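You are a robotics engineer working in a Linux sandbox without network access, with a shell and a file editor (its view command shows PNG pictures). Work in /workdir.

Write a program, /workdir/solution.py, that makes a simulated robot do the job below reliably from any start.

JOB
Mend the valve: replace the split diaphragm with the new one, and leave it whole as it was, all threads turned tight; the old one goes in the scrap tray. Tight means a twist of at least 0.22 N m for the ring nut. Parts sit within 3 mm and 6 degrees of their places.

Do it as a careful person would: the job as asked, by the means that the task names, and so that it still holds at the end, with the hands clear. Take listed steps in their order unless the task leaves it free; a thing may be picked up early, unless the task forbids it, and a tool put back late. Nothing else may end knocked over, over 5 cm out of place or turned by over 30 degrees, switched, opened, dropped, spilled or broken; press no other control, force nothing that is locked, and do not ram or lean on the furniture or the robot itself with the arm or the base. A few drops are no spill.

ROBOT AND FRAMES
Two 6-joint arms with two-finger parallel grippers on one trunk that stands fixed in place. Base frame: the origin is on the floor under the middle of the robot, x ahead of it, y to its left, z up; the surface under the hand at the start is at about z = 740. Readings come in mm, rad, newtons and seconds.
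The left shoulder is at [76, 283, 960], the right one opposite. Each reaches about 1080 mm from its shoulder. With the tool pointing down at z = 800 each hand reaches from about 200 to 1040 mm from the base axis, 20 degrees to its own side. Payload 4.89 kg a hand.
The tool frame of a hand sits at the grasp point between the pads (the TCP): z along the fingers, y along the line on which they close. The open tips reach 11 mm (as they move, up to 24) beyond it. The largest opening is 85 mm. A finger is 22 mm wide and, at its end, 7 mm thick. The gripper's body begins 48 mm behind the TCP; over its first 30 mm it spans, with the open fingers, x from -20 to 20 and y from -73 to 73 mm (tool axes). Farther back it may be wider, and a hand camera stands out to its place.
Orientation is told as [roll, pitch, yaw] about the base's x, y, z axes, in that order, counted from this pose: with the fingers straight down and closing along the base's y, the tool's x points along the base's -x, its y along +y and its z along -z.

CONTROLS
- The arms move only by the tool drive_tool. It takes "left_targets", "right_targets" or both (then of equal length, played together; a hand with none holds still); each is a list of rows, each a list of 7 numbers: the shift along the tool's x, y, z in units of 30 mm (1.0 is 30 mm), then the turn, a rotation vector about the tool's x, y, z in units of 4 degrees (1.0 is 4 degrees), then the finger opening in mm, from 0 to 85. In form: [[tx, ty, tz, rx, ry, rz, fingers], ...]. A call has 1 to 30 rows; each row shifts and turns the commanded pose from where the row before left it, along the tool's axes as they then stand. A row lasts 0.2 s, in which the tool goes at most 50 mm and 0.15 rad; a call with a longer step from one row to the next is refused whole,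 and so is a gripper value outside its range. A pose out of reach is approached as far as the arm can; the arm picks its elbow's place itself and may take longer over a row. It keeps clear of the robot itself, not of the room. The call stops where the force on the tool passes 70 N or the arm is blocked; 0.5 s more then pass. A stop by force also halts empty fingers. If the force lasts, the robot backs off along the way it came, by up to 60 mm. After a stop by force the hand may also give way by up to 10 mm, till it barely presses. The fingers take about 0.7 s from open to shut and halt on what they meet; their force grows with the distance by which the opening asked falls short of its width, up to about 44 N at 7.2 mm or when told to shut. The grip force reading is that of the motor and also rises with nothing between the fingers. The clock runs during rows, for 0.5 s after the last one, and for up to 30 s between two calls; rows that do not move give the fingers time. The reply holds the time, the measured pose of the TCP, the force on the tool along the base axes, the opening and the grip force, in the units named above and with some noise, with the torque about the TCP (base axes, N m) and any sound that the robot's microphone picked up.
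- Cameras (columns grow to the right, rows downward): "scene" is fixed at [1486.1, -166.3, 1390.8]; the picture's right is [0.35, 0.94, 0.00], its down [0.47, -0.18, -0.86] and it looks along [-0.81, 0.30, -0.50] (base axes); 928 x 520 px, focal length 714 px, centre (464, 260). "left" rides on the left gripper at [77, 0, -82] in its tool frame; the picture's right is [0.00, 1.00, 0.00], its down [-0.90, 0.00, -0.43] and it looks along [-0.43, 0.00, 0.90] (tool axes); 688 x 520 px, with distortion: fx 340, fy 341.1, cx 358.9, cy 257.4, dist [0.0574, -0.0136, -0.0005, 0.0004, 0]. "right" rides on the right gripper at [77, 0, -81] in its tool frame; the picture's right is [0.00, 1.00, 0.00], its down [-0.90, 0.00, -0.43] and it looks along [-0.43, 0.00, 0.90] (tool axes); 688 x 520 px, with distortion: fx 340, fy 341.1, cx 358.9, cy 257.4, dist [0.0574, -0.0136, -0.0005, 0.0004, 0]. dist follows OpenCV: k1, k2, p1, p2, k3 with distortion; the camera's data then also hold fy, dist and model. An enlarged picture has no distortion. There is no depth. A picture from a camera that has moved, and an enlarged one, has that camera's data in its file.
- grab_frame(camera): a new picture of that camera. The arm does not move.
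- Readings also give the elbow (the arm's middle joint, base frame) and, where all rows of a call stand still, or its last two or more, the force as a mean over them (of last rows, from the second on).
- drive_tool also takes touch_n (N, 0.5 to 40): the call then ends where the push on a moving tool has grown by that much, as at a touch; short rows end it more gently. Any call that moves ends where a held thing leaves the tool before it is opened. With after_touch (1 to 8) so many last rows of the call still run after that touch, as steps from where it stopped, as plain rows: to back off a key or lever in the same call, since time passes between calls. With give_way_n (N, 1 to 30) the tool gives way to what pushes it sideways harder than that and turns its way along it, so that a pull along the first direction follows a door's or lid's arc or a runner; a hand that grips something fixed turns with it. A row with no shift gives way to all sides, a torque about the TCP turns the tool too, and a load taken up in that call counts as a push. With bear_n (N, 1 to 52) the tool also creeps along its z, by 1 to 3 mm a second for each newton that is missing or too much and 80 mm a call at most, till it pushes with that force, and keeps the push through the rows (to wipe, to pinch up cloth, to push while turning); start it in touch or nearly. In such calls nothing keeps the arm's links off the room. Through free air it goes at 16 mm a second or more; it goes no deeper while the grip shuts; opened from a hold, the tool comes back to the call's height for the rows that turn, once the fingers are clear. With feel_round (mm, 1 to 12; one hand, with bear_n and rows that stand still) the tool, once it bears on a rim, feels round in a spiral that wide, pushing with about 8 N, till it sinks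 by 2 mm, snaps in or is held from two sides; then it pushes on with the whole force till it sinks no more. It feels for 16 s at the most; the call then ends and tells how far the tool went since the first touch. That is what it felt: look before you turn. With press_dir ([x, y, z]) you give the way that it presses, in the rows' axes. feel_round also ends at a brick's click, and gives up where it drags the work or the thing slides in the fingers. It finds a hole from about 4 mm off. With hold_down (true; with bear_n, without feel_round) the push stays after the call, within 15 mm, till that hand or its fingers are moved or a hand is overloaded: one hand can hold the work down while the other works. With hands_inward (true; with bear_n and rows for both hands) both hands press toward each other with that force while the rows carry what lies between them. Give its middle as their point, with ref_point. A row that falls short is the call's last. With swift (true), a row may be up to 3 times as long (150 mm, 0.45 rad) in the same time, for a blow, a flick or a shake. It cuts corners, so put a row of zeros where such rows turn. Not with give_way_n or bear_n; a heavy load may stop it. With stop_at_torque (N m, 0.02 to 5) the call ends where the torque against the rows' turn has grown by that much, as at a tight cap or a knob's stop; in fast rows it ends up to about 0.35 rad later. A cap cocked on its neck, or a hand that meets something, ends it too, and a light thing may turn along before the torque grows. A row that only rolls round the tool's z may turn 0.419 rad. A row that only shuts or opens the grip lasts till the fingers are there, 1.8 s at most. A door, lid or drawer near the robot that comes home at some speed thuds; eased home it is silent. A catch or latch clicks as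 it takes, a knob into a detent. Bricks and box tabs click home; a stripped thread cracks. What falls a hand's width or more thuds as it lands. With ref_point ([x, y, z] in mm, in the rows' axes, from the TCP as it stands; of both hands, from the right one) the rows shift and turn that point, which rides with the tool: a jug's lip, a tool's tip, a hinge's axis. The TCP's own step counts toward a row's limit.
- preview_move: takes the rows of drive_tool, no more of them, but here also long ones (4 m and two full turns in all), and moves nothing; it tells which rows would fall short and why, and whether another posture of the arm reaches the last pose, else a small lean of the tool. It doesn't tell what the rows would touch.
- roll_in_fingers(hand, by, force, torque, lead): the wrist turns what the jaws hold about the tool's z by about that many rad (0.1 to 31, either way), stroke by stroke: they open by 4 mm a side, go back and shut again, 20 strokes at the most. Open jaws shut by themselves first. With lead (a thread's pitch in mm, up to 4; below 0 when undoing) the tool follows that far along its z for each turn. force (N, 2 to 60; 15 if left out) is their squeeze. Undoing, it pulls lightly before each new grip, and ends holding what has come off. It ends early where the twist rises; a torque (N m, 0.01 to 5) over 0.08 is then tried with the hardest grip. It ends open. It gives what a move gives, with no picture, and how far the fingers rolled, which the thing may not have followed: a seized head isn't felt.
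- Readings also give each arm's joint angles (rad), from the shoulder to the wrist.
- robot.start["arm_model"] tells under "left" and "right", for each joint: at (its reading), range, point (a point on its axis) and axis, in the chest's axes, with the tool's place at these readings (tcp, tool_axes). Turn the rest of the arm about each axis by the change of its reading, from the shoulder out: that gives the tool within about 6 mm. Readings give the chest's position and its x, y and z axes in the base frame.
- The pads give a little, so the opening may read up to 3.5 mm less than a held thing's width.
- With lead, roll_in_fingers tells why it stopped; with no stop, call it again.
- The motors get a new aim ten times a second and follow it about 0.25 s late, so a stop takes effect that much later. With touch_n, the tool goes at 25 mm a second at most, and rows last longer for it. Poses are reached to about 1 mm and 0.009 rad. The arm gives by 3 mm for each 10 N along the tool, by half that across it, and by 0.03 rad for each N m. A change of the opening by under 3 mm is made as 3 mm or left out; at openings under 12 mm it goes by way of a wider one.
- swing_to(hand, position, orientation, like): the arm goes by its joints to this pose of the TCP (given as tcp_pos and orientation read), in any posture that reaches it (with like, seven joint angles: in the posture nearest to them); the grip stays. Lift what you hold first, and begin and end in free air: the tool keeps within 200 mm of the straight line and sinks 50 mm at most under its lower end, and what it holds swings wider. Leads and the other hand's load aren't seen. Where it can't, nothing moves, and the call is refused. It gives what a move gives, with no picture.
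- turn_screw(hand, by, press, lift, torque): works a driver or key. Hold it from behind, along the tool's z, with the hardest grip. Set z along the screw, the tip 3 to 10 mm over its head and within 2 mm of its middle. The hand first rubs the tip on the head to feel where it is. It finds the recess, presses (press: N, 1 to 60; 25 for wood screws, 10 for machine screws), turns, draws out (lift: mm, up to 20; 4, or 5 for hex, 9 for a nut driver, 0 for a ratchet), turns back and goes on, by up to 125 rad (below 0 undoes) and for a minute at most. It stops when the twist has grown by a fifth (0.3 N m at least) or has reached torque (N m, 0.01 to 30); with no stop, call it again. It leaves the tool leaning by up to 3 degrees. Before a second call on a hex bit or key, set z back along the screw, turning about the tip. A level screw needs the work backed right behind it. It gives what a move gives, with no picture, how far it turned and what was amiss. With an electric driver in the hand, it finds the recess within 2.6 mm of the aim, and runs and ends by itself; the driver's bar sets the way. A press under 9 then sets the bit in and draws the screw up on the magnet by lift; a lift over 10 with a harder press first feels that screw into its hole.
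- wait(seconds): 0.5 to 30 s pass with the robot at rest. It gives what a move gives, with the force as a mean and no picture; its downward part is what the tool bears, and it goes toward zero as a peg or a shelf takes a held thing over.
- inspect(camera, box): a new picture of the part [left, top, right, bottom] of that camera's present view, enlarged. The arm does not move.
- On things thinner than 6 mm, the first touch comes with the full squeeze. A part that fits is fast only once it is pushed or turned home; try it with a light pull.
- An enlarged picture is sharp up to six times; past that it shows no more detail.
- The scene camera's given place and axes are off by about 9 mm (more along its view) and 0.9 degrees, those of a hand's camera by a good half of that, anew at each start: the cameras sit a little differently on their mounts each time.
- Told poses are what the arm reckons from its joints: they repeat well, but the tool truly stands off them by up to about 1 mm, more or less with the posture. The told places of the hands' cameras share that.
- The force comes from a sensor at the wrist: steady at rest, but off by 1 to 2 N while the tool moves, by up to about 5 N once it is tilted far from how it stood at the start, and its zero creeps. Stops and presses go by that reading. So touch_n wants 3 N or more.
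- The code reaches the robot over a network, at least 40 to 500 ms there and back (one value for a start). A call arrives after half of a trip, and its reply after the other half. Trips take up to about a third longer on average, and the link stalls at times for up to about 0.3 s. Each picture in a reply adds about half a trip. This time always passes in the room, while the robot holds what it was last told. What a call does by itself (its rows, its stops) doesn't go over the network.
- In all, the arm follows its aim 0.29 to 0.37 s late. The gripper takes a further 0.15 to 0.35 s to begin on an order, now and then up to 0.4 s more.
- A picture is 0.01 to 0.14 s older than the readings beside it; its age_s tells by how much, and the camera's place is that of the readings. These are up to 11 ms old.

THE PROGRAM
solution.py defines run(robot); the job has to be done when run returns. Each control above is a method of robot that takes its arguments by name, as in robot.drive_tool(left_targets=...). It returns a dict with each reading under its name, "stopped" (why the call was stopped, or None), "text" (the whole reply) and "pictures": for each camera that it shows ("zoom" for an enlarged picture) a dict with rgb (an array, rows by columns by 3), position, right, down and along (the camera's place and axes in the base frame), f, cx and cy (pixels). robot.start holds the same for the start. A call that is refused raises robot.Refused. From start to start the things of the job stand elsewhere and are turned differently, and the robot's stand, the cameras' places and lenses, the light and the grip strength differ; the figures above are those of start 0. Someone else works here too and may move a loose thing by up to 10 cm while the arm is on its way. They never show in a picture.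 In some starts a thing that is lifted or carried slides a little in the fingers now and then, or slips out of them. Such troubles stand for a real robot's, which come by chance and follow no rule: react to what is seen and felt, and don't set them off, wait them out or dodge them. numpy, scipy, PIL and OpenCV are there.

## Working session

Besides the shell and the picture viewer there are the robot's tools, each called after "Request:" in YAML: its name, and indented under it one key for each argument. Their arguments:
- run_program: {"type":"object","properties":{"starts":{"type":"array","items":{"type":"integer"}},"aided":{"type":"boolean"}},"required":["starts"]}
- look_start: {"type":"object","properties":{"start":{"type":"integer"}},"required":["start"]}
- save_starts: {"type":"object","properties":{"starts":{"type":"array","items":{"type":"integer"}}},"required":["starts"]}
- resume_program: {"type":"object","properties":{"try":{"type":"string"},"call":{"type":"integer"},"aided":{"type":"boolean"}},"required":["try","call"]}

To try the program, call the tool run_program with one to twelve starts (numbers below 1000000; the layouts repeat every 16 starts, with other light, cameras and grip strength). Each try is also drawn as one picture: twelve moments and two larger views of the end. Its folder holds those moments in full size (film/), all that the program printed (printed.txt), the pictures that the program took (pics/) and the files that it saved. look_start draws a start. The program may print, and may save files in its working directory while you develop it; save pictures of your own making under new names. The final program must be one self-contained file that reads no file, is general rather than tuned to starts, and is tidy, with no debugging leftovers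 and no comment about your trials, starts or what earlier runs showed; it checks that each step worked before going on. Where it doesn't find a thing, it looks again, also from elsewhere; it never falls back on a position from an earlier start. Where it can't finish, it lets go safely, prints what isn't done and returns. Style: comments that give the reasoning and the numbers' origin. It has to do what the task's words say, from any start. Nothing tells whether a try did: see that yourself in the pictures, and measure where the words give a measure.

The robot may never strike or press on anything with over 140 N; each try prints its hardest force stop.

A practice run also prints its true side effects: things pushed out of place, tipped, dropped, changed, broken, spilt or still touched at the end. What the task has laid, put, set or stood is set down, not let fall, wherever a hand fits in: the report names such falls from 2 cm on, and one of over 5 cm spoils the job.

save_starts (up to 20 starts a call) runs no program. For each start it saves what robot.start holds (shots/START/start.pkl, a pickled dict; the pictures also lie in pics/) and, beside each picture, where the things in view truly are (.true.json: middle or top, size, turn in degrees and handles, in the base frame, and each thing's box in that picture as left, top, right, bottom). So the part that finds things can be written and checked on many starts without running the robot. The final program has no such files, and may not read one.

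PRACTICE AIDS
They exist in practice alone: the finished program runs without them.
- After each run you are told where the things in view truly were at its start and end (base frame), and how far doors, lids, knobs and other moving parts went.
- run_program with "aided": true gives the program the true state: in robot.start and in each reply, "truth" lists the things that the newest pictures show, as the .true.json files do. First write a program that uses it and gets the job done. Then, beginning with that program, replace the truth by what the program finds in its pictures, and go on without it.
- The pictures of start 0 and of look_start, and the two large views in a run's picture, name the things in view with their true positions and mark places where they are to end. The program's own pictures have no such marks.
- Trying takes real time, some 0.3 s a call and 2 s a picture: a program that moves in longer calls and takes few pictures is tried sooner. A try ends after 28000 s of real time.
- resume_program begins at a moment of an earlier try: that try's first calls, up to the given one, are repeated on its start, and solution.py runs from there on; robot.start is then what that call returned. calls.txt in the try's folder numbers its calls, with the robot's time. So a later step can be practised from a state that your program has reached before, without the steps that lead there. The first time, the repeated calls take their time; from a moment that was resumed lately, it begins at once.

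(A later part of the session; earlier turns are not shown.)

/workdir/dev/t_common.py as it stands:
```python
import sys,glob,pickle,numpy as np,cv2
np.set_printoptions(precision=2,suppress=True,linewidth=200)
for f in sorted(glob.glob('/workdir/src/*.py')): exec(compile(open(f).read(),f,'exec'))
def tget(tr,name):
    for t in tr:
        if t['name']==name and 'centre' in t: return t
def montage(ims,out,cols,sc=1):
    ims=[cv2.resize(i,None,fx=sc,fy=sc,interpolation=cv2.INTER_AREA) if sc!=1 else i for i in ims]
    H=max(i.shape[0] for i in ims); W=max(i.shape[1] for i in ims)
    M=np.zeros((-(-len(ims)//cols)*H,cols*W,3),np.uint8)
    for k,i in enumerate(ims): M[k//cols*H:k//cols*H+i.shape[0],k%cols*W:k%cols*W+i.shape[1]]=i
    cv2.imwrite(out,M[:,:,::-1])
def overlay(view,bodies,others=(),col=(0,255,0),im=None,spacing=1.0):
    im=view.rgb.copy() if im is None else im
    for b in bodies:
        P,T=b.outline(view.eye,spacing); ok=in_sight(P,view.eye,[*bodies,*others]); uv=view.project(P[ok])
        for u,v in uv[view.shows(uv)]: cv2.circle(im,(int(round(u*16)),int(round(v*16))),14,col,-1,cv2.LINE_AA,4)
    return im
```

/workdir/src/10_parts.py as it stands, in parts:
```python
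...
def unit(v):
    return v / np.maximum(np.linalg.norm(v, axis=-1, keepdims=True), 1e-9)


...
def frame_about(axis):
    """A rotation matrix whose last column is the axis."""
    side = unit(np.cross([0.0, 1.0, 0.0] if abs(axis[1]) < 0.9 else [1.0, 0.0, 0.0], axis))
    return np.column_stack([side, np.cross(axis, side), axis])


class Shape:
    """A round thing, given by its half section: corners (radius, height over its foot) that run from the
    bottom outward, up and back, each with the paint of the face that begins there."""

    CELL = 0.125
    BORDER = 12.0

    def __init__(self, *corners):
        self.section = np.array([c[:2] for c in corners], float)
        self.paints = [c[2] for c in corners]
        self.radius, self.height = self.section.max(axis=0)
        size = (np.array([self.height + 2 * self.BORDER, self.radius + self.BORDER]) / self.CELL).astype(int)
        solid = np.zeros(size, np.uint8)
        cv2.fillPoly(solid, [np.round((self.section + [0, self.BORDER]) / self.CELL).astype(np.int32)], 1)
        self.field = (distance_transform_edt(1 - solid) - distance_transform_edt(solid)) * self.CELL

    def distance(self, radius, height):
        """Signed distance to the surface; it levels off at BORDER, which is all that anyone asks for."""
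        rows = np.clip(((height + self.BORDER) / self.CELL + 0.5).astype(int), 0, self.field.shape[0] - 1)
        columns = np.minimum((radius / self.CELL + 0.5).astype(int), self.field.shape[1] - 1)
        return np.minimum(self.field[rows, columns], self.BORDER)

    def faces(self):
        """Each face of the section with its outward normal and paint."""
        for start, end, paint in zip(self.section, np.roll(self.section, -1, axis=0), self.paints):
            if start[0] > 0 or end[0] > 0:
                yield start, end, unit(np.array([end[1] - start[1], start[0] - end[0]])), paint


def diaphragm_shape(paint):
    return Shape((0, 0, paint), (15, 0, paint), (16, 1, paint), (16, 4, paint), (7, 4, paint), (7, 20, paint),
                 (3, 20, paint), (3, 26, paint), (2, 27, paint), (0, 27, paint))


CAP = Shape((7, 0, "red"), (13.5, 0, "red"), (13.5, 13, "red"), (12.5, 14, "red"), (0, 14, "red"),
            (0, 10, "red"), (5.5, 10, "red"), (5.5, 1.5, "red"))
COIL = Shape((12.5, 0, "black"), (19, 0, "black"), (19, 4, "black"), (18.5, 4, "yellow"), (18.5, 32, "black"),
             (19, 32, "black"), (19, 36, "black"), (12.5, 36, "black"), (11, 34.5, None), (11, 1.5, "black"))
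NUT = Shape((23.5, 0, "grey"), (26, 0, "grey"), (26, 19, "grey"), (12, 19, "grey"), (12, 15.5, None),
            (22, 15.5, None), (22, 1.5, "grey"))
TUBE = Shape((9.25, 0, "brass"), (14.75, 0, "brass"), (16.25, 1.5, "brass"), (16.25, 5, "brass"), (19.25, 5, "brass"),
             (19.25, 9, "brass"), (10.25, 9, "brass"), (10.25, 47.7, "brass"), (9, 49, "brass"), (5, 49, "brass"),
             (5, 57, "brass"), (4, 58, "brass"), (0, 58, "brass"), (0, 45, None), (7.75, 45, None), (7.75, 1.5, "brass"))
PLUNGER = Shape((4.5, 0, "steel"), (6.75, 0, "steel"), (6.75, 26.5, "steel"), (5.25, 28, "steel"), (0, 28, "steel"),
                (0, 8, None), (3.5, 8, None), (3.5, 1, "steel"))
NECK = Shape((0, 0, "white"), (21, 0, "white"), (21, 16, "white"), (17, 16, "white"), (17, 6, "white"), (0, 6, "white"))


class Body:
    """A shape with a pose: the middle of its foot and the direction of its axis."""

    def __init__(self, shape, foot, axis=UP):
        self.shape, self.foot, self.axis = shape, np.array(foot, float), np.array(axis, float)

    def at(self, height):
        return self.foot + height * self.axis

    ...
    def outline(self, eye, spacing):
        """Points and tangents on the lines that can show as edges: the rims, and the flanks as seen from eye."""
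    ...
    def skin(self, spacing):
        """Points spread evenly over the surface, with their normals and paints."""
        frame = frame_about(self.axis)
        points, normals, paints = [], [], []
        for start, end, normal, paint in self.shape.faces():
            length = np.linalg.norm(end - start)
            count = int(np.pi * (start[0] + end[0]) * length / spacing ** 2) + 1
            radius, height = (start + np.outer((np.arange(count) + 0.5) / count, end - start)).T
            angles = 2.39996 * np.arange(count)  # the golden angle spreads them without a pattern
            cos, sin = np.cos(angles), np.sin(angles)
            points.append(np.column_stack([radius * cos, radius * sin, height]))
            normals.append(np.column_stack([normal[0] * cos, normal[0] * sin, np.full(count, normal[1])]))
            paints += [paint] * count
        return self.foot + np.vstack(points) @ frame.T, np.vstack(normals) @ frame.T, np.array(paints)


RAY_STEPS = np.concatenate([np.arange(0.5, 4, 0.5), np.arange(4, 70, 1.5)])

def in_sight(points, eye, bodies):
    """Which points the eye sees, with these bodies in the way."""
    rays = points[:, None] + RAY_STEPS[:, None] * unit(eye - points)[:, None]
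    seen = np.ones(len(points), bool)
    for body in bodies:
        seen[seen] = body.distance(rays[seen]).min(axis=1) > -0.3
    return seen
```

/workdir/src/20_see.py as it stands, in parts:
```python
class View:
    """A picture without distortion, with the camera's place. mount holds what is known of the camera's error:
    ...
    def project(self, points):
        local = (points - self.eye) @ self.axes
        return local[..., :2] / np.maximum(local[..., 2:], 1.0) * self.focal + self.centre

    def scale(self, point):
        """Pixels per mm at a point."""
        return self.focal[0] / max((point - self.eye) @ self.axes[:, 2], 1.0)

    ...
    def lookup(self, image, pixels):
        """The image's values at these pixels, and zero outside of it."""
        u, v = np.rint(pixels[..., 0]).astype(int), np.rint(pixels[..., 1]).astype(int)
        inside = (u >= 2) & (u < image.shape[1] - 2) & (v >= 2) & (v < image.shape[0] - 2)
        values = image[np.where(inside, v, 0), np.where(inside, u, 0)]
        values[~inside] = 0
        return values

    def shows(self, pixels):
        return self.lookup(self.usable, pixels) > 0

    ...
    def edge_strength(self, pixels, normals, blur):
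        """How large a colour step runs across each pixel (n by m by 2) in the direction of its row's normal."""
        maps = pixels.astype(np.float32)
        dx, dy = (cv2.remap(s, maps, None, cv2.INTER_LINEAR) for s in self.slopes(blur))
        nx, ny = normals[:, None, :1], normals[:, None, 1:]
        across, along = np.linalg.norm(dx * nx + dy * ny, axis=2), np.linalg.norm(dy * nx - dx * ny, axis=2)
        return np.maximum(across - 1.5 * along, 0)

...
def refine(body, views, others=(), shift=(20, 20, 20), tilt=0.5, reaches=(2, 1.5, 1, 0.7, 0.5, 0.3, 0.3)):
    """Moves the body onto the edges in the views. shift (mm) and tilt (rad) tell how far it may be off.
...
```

View /workdir/my/m.png

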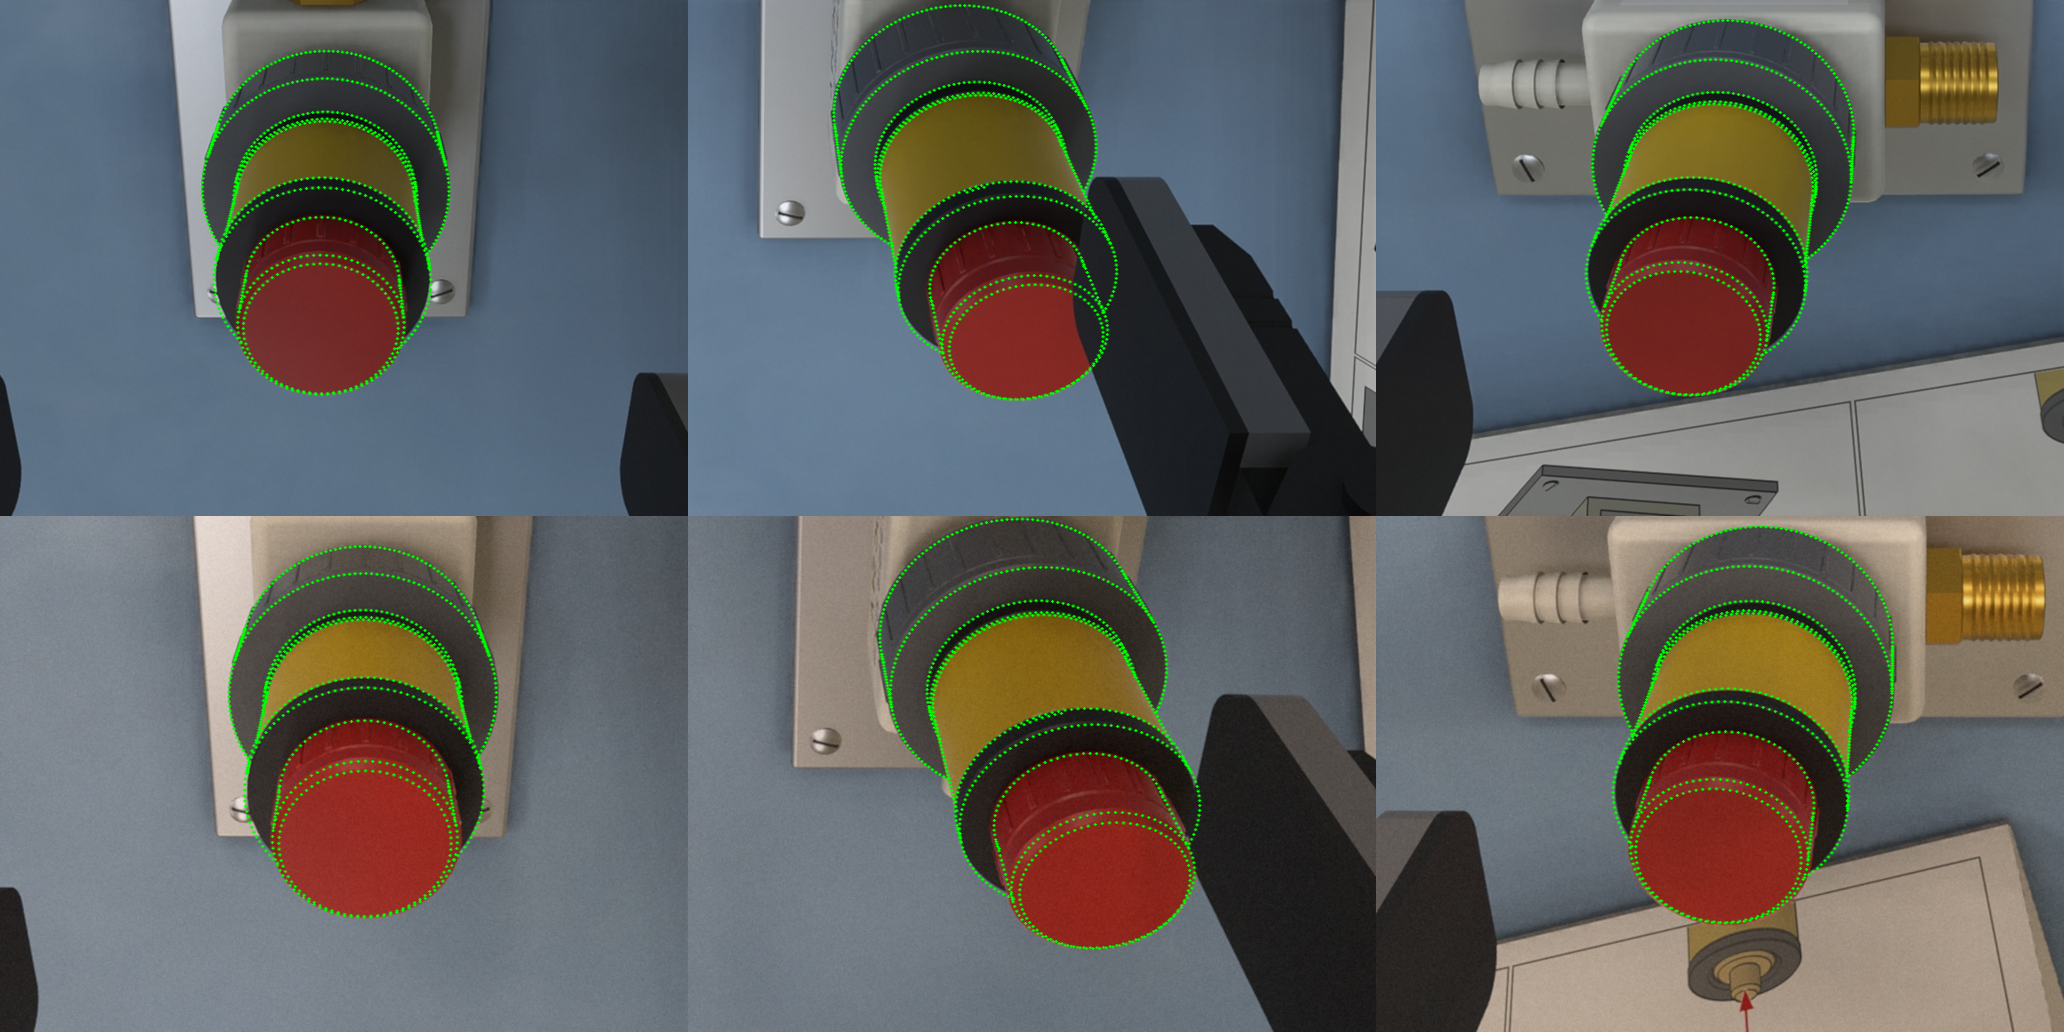

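```bash
cd /workdir; cat > dev/t_poses.py <<'E'
exec(open('/workdir/dev/t_common.py').read())
SH={'retaining cap':CAP,'solenoid coil':COIL,'ring nut':NUT,'guide tube':TUBE,'plunger':PLUNGER,'split diaphragm':diaphragm_shape('brown'),'new diaphragm':diaphragm_shape('blue')}
out=[];ims=[]
for s in (10,15):
    D=pickle.load(open(f'runs/013_start{s}/data.pkl','rb')); V,mount=pickle.load(open(f'my/cal{s}.pkl','rb'))
    for name,sh in SH.items():
        ds=[d for d in D['data'] if d['tag']=='close' and d['name']==name]
        if not ds: continue
        t=tget(ds[0]['truth'],name); views=[View(d['pic'],mount) for d in ds]
        tl=np.radians(t['tilt']); best=None
        for az in (np.radians(np.arange(0,360,15)) if 3<t['tilt']<177 else [0]):
            a=np.array([np.sin(tl)*np.cos(az),np.sin(tl)*np.sin(az),np.cos(tl)])
            b,q=refine(Body(sh,np.array(t['centre'])-a*sh.height/2,a),views,reaches=(4,3,2,1.5,1,.7,.5))
            if best is None or q>best[1]: best=b,q
        b,q=refine(best[0],views)
        print(s,name,t['centre'],t['tilt'],t['yaw'],'->',b.middle,round(np.degrees(b.tilt),1),round(q,2))
        out.append((s,name,b.foot,b.axis)); ims.append(overlay(views[0],[b])[60:460,140:540])
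pickle.dump(out,open('my/poses.pkl','wb')); montage(ims,'my/m.png',5)
E
time python dev/t_poses.py
```

```text
10 retaining cap [654.0, -129.0, 747.0] 180 -87.0 -> [ 653.75 -128.67  747.25] 179.4 0.63
10 solenoid coil [798.0, -54.0, 758.0] 0 84.0 -> [797.57 -54.44 758.15] 0.4 0.63
10 ring nut [730.0, 29.0, 762.0] 21 104.0 -> [729.04  29.25 762.66] 21.8 0.61
10 guide tube [645.0, 190.0, 754.0] 103 -113.0 -> [644.53 189.82 754.28] 104.2 0.54
10 plunger [760.0, 93.0, 754.0] 0 83.0 -> [758.78  93.48 754.19] 0.5 0.52
10 split diaphragm [558.0, 36.0, 749.0] 120 -121.0 -> [557.27  35.87 749.08] 119.9 0.58
10 new diaphragm [865.0, 27.0, 749.0] 120 158.0 -> [864.55  27.   750.77] 119.3 0.52
15 retaining cap [647.0, -2.0, 747.0] 180 -79.0 -> [647.01  -2.56 748.06] 179.7 0.65
15 solenoid coil [796.0, -54.0, 758.0] 0 84.0 -> [795.85 -54.83 758.32] 0.2 0.62
15 ring nut [719.0, 11.0, 750.0] 0 91.0 -> [718.87   9.83 750.72] 0.1 0.54
15 guide tube [631.0, 213.0, 754.0] 103 -77.0 -> [630.75 212.78 754.85] 103.8 0.56
15 plunger [763.0, 146.0, 747.0] 90 -169.0 -> [763.01 145.41 747.98] 89.6 0.5
15 split diaphragm [547.0, -21.0, 749.0] 120 -160.0 -> [547.11 -21.67 749.74] 119.0 0.56
15 new diaphragm [824.0, 105.0, 754.0] 0 46.0 -> [823.9  104.48 754.25] 0.1 0.68
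real	0m9.391s
user	0m9.318s
sys	0m0.272s
```

View /workdir/my/m.png

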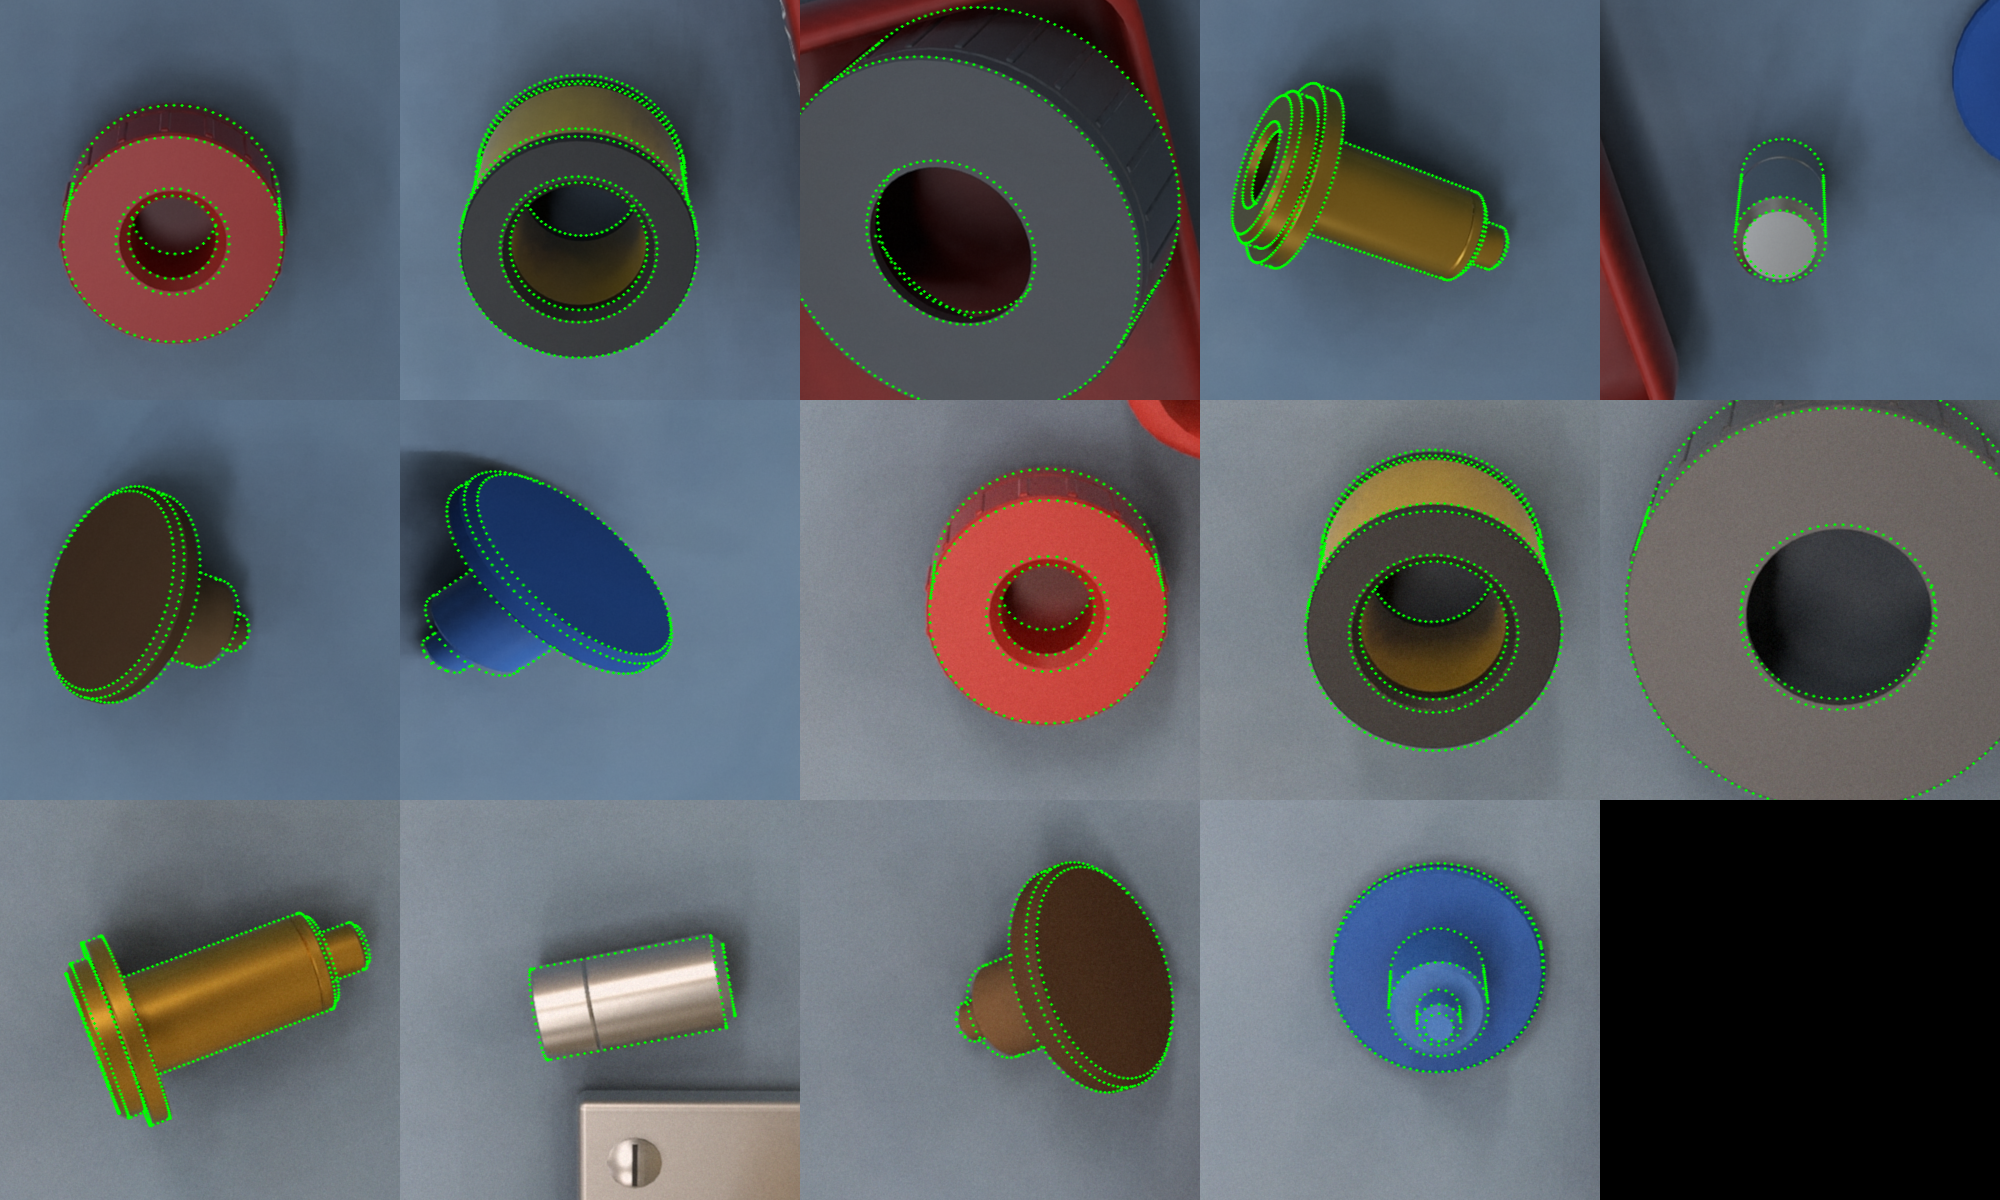

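```bash
cd /workdir; cat > dev/t_prof.py <<'E'
exec(open('/workdir/dev/t_common.py').read())
SH={'retaining cap':CAP,'solenoid coil':COIL,'ring nut':NUT,'guide tube':TUBE,'plunger':PLUNGER,'split diaphragm':diaphragm_shape('brown'),'new diaphragm':diaphragm_shape('blue')}
FOOT={'retaining cap':841,'solenoid coil':805,'ring nut':786,'guide tube':792,'plunger':808,'split diaphragm':788}
poses=pickle.load(open('my/poses.pkl','rb')); obs={n:[] for n in SH}; obs['neck']=[]; SH['neck']=NECK
col={}
for s in (10,15):
    D=pickle.load(open(f'runs/013_start{s}/data.pkl','rb')); V,mount=pickle.load(open(f'my/cal{s}.pkl','rb'))
    ov=View(D['data'][0]['pic'],mount); T=ov.lookup(ov.rgb,ov.project(np.array([[V[0]-x,V[1]-y,740] for x in range(-40,200,10) for y in range(50,200,10)])))
    ref=np.median(T[T.sum(1)>0],axis=0); print('table',ref)
    for s2,name,foot,axis in poses:
        if s2!=s: continue
        views=[View(d['pic'],mount) for d in D['data'] if d['tag']=='close' and d['name']==name]
        b,q=refine(Body(SH[name],foot,axis),views)
        obs[name]+=[(v,b,[],ref) for v in views]
    names=list(FOOT)
    for k,name in enumerate(names):
        st={n:Body(SH[n],[*V,FOOT[n]]) for n in names[k:]}; st['neck']=Body(NECK,[*V,782])
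        for d in D['data']:
            if (d['tag']=='hover' and d['name']==name) or (d['tag']=='cal' and k==0):
                v=View(d['pic'],mount)
                for n,b in st.items(): obs[n].append((v,b,[o for o in st.values() if o is not b],ref))
obs['new diaphragm']+=obs.pop('split diaphragm')
for name,L in obs.items():
    print(name)
    for r,h in SH[name].section:
        if r==0: continue
        x=np.zeros(2)
        for reach in (.7,.5,.35,.25):
            A=[];B=[];W=[]
            for v,b,oth,ref in L:
                F=frame_about(b.axis); an=np.linspace(0,2*np.pi,90,endpoint=False); rad=np.c_[np.cos(an),np.sin(an),0*an]@F.T; tan=np.cross(b.axis,rad)
                P=b.foot+r*rad+h*b.axis; ok=in_sight(P,v.eye,[b,*oth]); P=P+x[0]*rad+x[1]*b.axis; uv=v.project(P); ok&=v.shows(uv)
                if ok.sum()<3: continue
                P,rad,tan,uv=P[ok],rad[ok],tan[ok],uv[ok]; t=unit(v.project(P+.1*tan)-uv); n=np.c_[t[:,1],-t[:,0]]; sc=v.scale(b.middle)
                st=np.linspace(-3,3,41)*reach*sc; e=v.edge_strength(uv[:,None]+st[:,None]*n[:,None],n,1.5)
                pk=np.zeros_like(e,bool); pk[:,1:-1]=(e[:,1:-1]>e[:,:-2])&(e[:,1:-1]>=e[:,2:])
                vo=pk*e**2/(e**2+.08**2)*np.exp(-.5*(st/reach/sc)**2); i=vo.argmax(1)
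                A.append(np.c_[((v.project(P+.1*rad)-uv)*n).sum(1),((v.project(P+.1*b.axis)-uv)*n).sum(1)]*10/sc); B.append(st[i]/sc); W.append(vo.max(1))
            if not A: break
            A,B,W=np.vstack(A),np.concatenate(B),np.concatenate(W); H=(A.T*W)@A; x+=np.linalg.solve(H+np.eye(2),(A.T*W)@B-x)
        else: print(f'   ({r},{h}) -> ({r+x[0]:.2f},{h+x[1]:.2f}) n={len(W)} q={W.mean():.2f} sd={np.sqrt(np.diag(np.linalg.inv(H+np.eye(2))))}')
    for v,b,oth,ref in L:
        P,N,pa=b.skin(1.5); ok=in_sight(P,v.eye,[b,*oth])&((unit(v.eye-P)*N).sum(1)>.3); uv=v.project(P); ok&=v.shows(uv)
        for p in set(pa[ok])-{None}:
            c=np.log(v.lookup(cv2.blur(v.rgb,(3,3)),uv[ok&(pa==p)])+8.)-np.log(ref+8); col.setdefault((p,ref[0]),[]).append(np.c_[c[:,0]-c[:,1],c[:,2]-c[:,1],c.mean(1)])
for p,L in sorted(col.items()):
    c=np.vstack(L); print(p,len(c),*[np.percentile(c[:,i],[10,50,90]) for i in range(3)])
E
time python dev/t_prof.py
```

```text
table [105.  122.  145.5]
table [127. 135. 144.]
retaining cap
   (7.0,0.0) -> (6.61,0.02) n=540 q=0.87 sd=[0.05 0.18]
   (13.5,0.0) -> (13.83,0.01) n=1269 q=0.78 sd=[0.04 0.12]
   (13.5,13.0) -> (13.86,12.61) n=1709 q=0.71 sd=[0.03 0.07]
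   (12.5,14.0) -> (12.72,14.05) n=1440 q=0.50 sd=[0.04 0.08]
   (5.5,10.0) -> (5.37,9.42) n=248 q=0.78 sd=[0.19 0.65]
   (5.5,1.5) -> (5.30,1.42) n=540 q=0.92 sd=[0.05 0.17]
solenoid coil
   (19.0,0.0) -> (18.57,-0.55) n=1017 q=0.75 sd=[0.06 0.24]
   (19.0,4.0) -> (18.63,4.37) n=1104 q=0.69 sd=[0.06 0.22]
   (18.5,4.0) -> (18.39,3.73) n=1011 q=0.80 sd=[0.06 0.24]
   (18.5,32.0) -> (18.81,31.75) n=9 q=0.96 sd=[0.67 0.79]
   (19.0,32.0) -> (18.67,31.71) n=1028 q=0.76 sd=[0.06 0.18]
   (19.0,36.0) -> (18.84,35.47) n=1801 q=0.63 sd=[0.03 0.09]
   (12.5,36.0) -> (12.07,35.93) n=720 q=0.71 sd=[0.04 0.14]
   (11.0,34.5) -> (10.93,34.44) n=709 q=0.71 sd=[0.04 0.14]
   (11.0,1.5) -> (11.08,1.43) n=197 q=0.66 sd=[0.3  0.85]
ring nut
   (23.5,0.0) -> (23.31,-0.16) n=16 q=0.65 sd=[0.72 0.77]
   (26.0,0.0) -> (26.21,-0.06) n=924 q=0.61 sd=[0.07 0.27]
   (26.0,19.0) -> (26.14,18.93) n=1734 q=0.64 sd=[0.03 0.1 ]
   (12.0,19.0) -> (11.41,18.87) n=656 q=0.81 sd=[0.04 0.13]
   (12.0,15.5) -> (11.49,17.25) n=380 q=0.77 sd=[0.08 0.25]
   (22.0,1.5) -> (21.89,1.39) n=31 q=0.69 sd=[0.65 0.76]
guide tube
   (9.25,0.0) -> (9.12,-0.02) n=360 q=0.72 sd=[0.13 0.06]
   (14.75,0.0) -> (14.70,-0.03) n=446 q=0.74 sd=[0.12 0.06]
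   (16.25,1.5) -> (16.19,1.16) n=321 q=0.44 sd=[0.13 0.1 ]
   (16.25,5.0) -> (16.42,4.88) n=187 q=0.55 sd=[0.26 0.14]
   (19.25,5.0) -> (18.97,5.50) n=335 q=0.58 sd=[0.11 0.08]
   (19.25,9.0) -> (19.22,9.21) n=473 q=0.64 sd=[0.09 0.08]
   (10.25,9.0) -> (10.26,9.80) n=284 q=0.51 sd=[0.12 0.17]
   (10.25,47.7) -> (10.31,47.25) n=716 q=0.74 sd=[0.05 0.07]
   (9.0,49.0) -> (8.92,48.62) n=666 q=0.56 sd=[0.06 0.09]
   (5.0,49.0) -> (4.88,48.85) n=354 q=0.48 sd=[0.09 0.18]
   (5.0,57.0) -> (4.99,56.47) n=675 q=0.62 sd=[0.05 0.08]
   (4.0,58.0) -> (3.71,57.62) n=656 q=0.54 sd=[0.06 0.08]
   (7.75,1.5) -> (7.42,1.71) n=173 q=0.76 sd=[0.14 0.12]
plunger
   (4.5,0.0) -> (5.07,0.02) n=90 q=0.32 sd=[0.52 0.19]
   (6.75,0.0) -> (7.01,0.34) n=439 q=0.53 sd=[0.09 0.11]
   (6.75,26.5) -> (6.93,26.34) n=614 q=0.64 sd=[0.06 0.1 ]
   (5.25,28.0) -> (5.34,27.89) n=673 q=0.67 sd=[0.06 0.08]
   (3.5,1.0) -> (3.50,1.34) n=45 q=0.60 sd=[0.92 0.34]
new diaphragm
   (15.0,0.0) -> (15.01,0.14) n=766 q=0.71 sd=[0.07 0.05]
   (16.0,1.0) -> (16.21,1.38) n=805 q=0.62 sd=[0.05 0.07]
   (16.0,4.0) -> (16.21,3.60) n=959 q=0.72 sd=[0.05 0.08]
   (7.0,4.0) -> (6.93,3.97) n=395 q=0.43 sd=[0.1  0.14]
   (7.0,20.0) -> (6.91,19.16) n=963 q=0.71 sd=[0.04 0.08]
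   (3.0,20.0) -> (2.94,19.53) n=271 q=0.46 sd=[0.14 0.45]
   (3.0,26.0) -> (2.98,25.68) n=890 q=0.65 sd=[0.05 0.08]
   (2.0,27.0) -> (1.82,26.82) n=767 q=0.62 sd=[0.06 0.09]
neck
   (21.0,0.0) -> (20.95,-0.25) n=247 q=0.36 sd=[0.14 0.71]
   (21.0,16.0) -> (20.72,15.49) n=480 q=0.44 sd=[0.07 0.21]
   (17.0,16.0) -> (16.73,16.02) n=332 q=0.93 sd=[0.06 0.18]
   (17.0,6.0) -> (16.83,6.33) n=82 q=0.73 sd=[0.2  0.84]
('black', np.float64(105.0)) 3611 [0.09 0.12 0.27] [-0.23 -0.13 -0.1 ] [-1.46 -1.07 -0.68]
('black', np.float64(127.0)) 3445 [0.12 0.16 0.32] [-0.24 -0.13 -0.09] [-1.4  -1.01 -0.7 ]
(np.str_('blue'), np.float64(105.0)) 1139 [-0.48 -0.45 -0.29] [0.32 0.43 0.45] [-0.9  -0.72 -0.28]
(np.str_('blue'), np.float64(127.0)) 978 [-0.4  -0.34 -0.28] [0.34 0.42 0.45] [-0.58 -0.37 -0.19]
('brass', np.float64(105.0)) 3501 [0.17 0.35 0.46] [-1.25 -1.01 -0.55] [-1.13 -0.71 -0.35]
('brass', np.float64(127.0)) 3419 [0.21 0.38 0.48] [-1.28 -1.03 -0.61] [-1.03 -0.71 -0.39]
(np.str_('brown'), np.float64(105.0)) 1783 [0.27 0.37 0.41] [-0.46 -0.42 -0.31] [-1.22 -0.93 -0.59]
(np.str_('brown'), np.float64(127.0)) 1792 [0.32 0.41 0.46] [-0.47 -0.42 -0.31] [-1.15 -1.01 -0.48]
('grey', np.float64(105.0)) 6771 [0.08 0.1  0.12] [-0.13 -0.1  -0.08] [-0.95 -0.61 -0.25]
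('grey', np.float64(127.0)) 5670 [0.1  0.12 0.14] [-0.14 -0.1  -0.08] [-0.83 -0.48 -0.23]
(np.str_('red'), np.float64(105.0)) 3935 [0.95 1.18 1.36] [-0.28 -0.21 -0.14] [-1.15 -0.78 -0.54]
(np.str_('red'), np.float64(127.0)) 3824 [1.01 1.23 1.36] [-0.3  -0.23 -0.15] [-1.03 -0.71 -0.41]
('steel', np.float64(105.0)) 611 [-0.05  0.12  0.15] [-0.22 -0.15 -0.  ] [-0.59 -0.37  0.16]
('steel', np.float64(127.0)) 817 [0.04 0.15 0.18] [-0.23 -0.15 -0.04] [-0.5  -0.18  0.38]
(np.str_('white'), np.float64(105.0)) 1002 [0.12 0.13 0.2 ] [-0.29 -0.21 -0.2 ] [-1.01 -0.06  0.25]
(np.str_('white'), np.float64(127.0)) 787 [0.15 0.16 0.24] [-0.3  -0.2  -0.19] [-0.91  0.16  0.31]
('yellow', np.float64(105.0)) 2382 [0.27 0.29 0.3 ] [-1.28 -1.16 -0.9 ] [-0.75 -0.52 -0.38]
('yellow', np.float64(127.0)) 2010 [0.28 0.3  0.33] [-1.34 -1.18 -0.96] [-0.63 -0.45 -0.3 ]
real	0m7.174s
user	0m5.921s
sys	0m1.456s
```

```bash
cd /workdir; python - <<'E'
s=open('src/10_parts.py').read()
a=s.index('def diaphragm_shape'); b=s.index('class Body:')
s=s[:a]+'''def diaphragm_shape(paint):
    return Shape(paint, (0, 0), (15, 0), (16.2, 1.3), (16.2, 3.7), (6.9, 3.7), (6.9, 19.4), (3, 19.4), (3, 25.8),
                 (1.8, 27), (0, 27))


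# Sections in mm, measured by laying them over enlarged pictures of the parts from several sides.
CAP = Shape("red", (6.6, 0), (13.8, 0), (13.8, 12.7), (12.6, 14), (0, 14), (0, 9.4), (5.3, 9.4), (5.3, 1.4))
COIL = Shape("black", (12.1, 0), (18.8, 0), (18.8, 4, "yellow"), (18.8, 32), (18.8, 36), (12.1, 36),
             (10.9, 34.5, None), (10.9, 1.5))
NUT = Shape("grey", (23.3, 0), (26.2, 0), (26.2, 19), (11.4, 19), (11.4, 17.2, None), (21.8, 17.2, None), (21.8, 1.5))
TUBE = Shape("brass", (9.1, 0), (14.7, 0), (16.2, 1.4), (16.2, 5.5), (19.1, 5.5), (19.1, 9.4), (10.3, 9.4), (10.3, 47.4),
             (8.9, 48.8), (5, 48.8), (5, 56.6), (3.7, 57.8), (0, 57.8), (0, 45, None), (7.4, 45, None), (7.4, 1.7))
PLUNGER = Shape("steel", (4.9, 0), (7, 0), (7, 7.7), (7, 8.5), (7, 26.4), (5.4, 28), (0, 28), (0, 8, "black"),
                (3.5, 8, "black"), (3.5, 1.4))
NECK = Shape("white", (0, 0), (20.9, 0), (20.9, 15.8), (16.8, 15.8), (16.8, 6), (0, 6))


'''+s[b:]
s=s.replace('''    def __init__(self, *corners):
        self.section = np.array([c[:2] for c in corners], float)
        self.paints = [c[2] for c in corners]
''','''    def __init__(self, paint, *corners):
        self.section = np.array([c[:2] for c in corners], float)
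        self.paints = [c[2] if len(c) > 2 else paint for c in corners]
''').replace('''bottom outward, up and back, each with the paint of the face that begins there."""''','''bottom outward, up and back. A third entry gives another paint to the face that begins there."""''')
s=s.replace('''RAY_STEPS =''','''class Box:
    """A block from low to high in a frame of its own (origin, axes)."""

    def __init__(self, low, high, origin=(0, 0, 0), axes=np.eye(3)):
        self.half, self.axes = np.abs(np.subtract(high, low)) / 2, axes
        self.middle = origin + axes @ np.add(low, high) / 2

    def distance(self, points):
        beyond = np.abs((points - self.middle) @ self.axes) - self.half
        return np.linalg.norm(np.maximum(beyond, 0), axis=-1) + np.minimum(beyond.max(axis=-1), 0)

    def surface(self, spacing):
        """Points on its faces, the corners among them."""
        ticks = [np.linspace(-1, 1, int(np.ceil(2 * h / spacing)) + 1) for h in np.maximum(self.half, 0.1)]
        grid = np.stack(np.meshgrid(*ticks), axis=-1).reshape(-1, 3)
        return self.middle + (grid[np.abs(grid).max(axis=1) == 1] * self.half) @ self.axes.T


RAY_STEPS =''')
s=s.replace('''        return self.foot + np.vstack(points) @ frame.T, np.vstack(normals) @ frame.T, np.array(paints)
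''','''        return self.foot + np.vstack(points) @ frame.T, np.vstack(normals) @ frame.T, np.array(paints, object)

    def surface(self, spacing):
        """Points on the rims and the faces."""
        return np.vstack([self.outline(self.foot, spacing)[0], self.skin(spacing)[0]])
''')
open('src/10_parts.py','w').write(s)
E
cat > src/15_hand.py <<'E'


def tip_reach(opening):
    """How far the fingertips stand beyond the TCP: they swing on 57 mm links, from 11 mm open to 24 mm shut."""
    return 11 + 0.94 * (np.sqrt(57.1 ** 2 - (opening / 2 - 4.9) ** 2) - 43)


def finger_boxes(opening, origin=(0, 0, 0), axes=np.eye(3)):
    """Both fingers in the tool frame: pad, back, follower and links, measured from pictures of the gripper."""
    y, z = opening / 2, tip_reach(opening)
    blocks = [(11, y, y + 7, z - 37, z), (11, y + 7, y + 13.5, z - 37, z - 6), (14, y + 7, y + 21, z - 40, z - 28),
              (14, y + 4, y + 29, z - 56, z - 38), (19.5, max(y - 12, 0), y + 20, -60, z - 38)]
    return [Box((-x, side * y0, z0), (x, side * y1, z1), origin, axes) for x, y0, y1, z0, z1 in blocks for side in (-1, 1)]


# The rest of the hand in the tool frame: palm with links, housing, camera with its bracket, and the box opposite.
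HAND_BOXES = [Box((-20, -73, -100), (20, 73, -48)), Box((-38, -38, -200), (38, 38, -85)),
              Box((38, -24, -125), (97, 24, -81)), Box((-54, -18, -120), (-31, 18, -80))]
E
cat > dev/t_box.py <<'E'
exec(open('/workdir/dev/t_common.py').read())
def drawbox(im,v,b,col):
    c=np.array([[i,j,k] for i in(-1,1) for j in(-1,1) for k in(-1,1)]); uv=v.project(b.middle+(c*b.half)@b.axes.T)
    for i in range(8):
        for j in range(i):
            if np.abs(c[i]-c[j]).sum()==2: cv2.line(im,tuple(np.rint(uv[i]).astype(int)),tuple(np.rint(uv[j]).astype(int)),col,1,cv2.LINE_AA)
if __name__=='__main__':
  D=pickle.load(open(f'runs/013_start15/data.pkl','rb')); V,mount=pickle.load(open(f'my/cal15.pkl','rb')); ims=[]
  for i in (0,32,46,5,2,44):
    d=D['data'][i]; v=View(d['pic'],mount); im=np.clip(v.rgb.astype(float)**.7*5.3,0,255).astype(np.uint8)
    if i in (0,32,46):
        m=np.zeros(im.shape[:2],np.uint8)
        for b in finger_boxes(d['w'],d['p'],d['R']): cv2.fillConvexPoly(m,cv2.convexHull(np.rint(v.project(b.surface(999))).astype(np.int32)),1)
        cv2.drawContours(im,cv2.findContours(m,cv2.RETR_LIST,cv2.CHAIN_APPROX_NONE)[0],-1,(0,255,0),1)
    if i not in (32,46):
      o=np.array([*V,740])
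      for b in [Box((-62,-38,0),(62,38,3),o),Box((-28,-25,3),(28,25,42),o),Box((-60,-11,11),(-28,11,33),o),Box((28,-6,16),(60,6,28),o)]: drawbox(im,v,b,(255,0,0))
    ims.append(im)
  montage(ims,'my/m.png',3)
E
python dev/t_box.py
```

```text
(no output)
```

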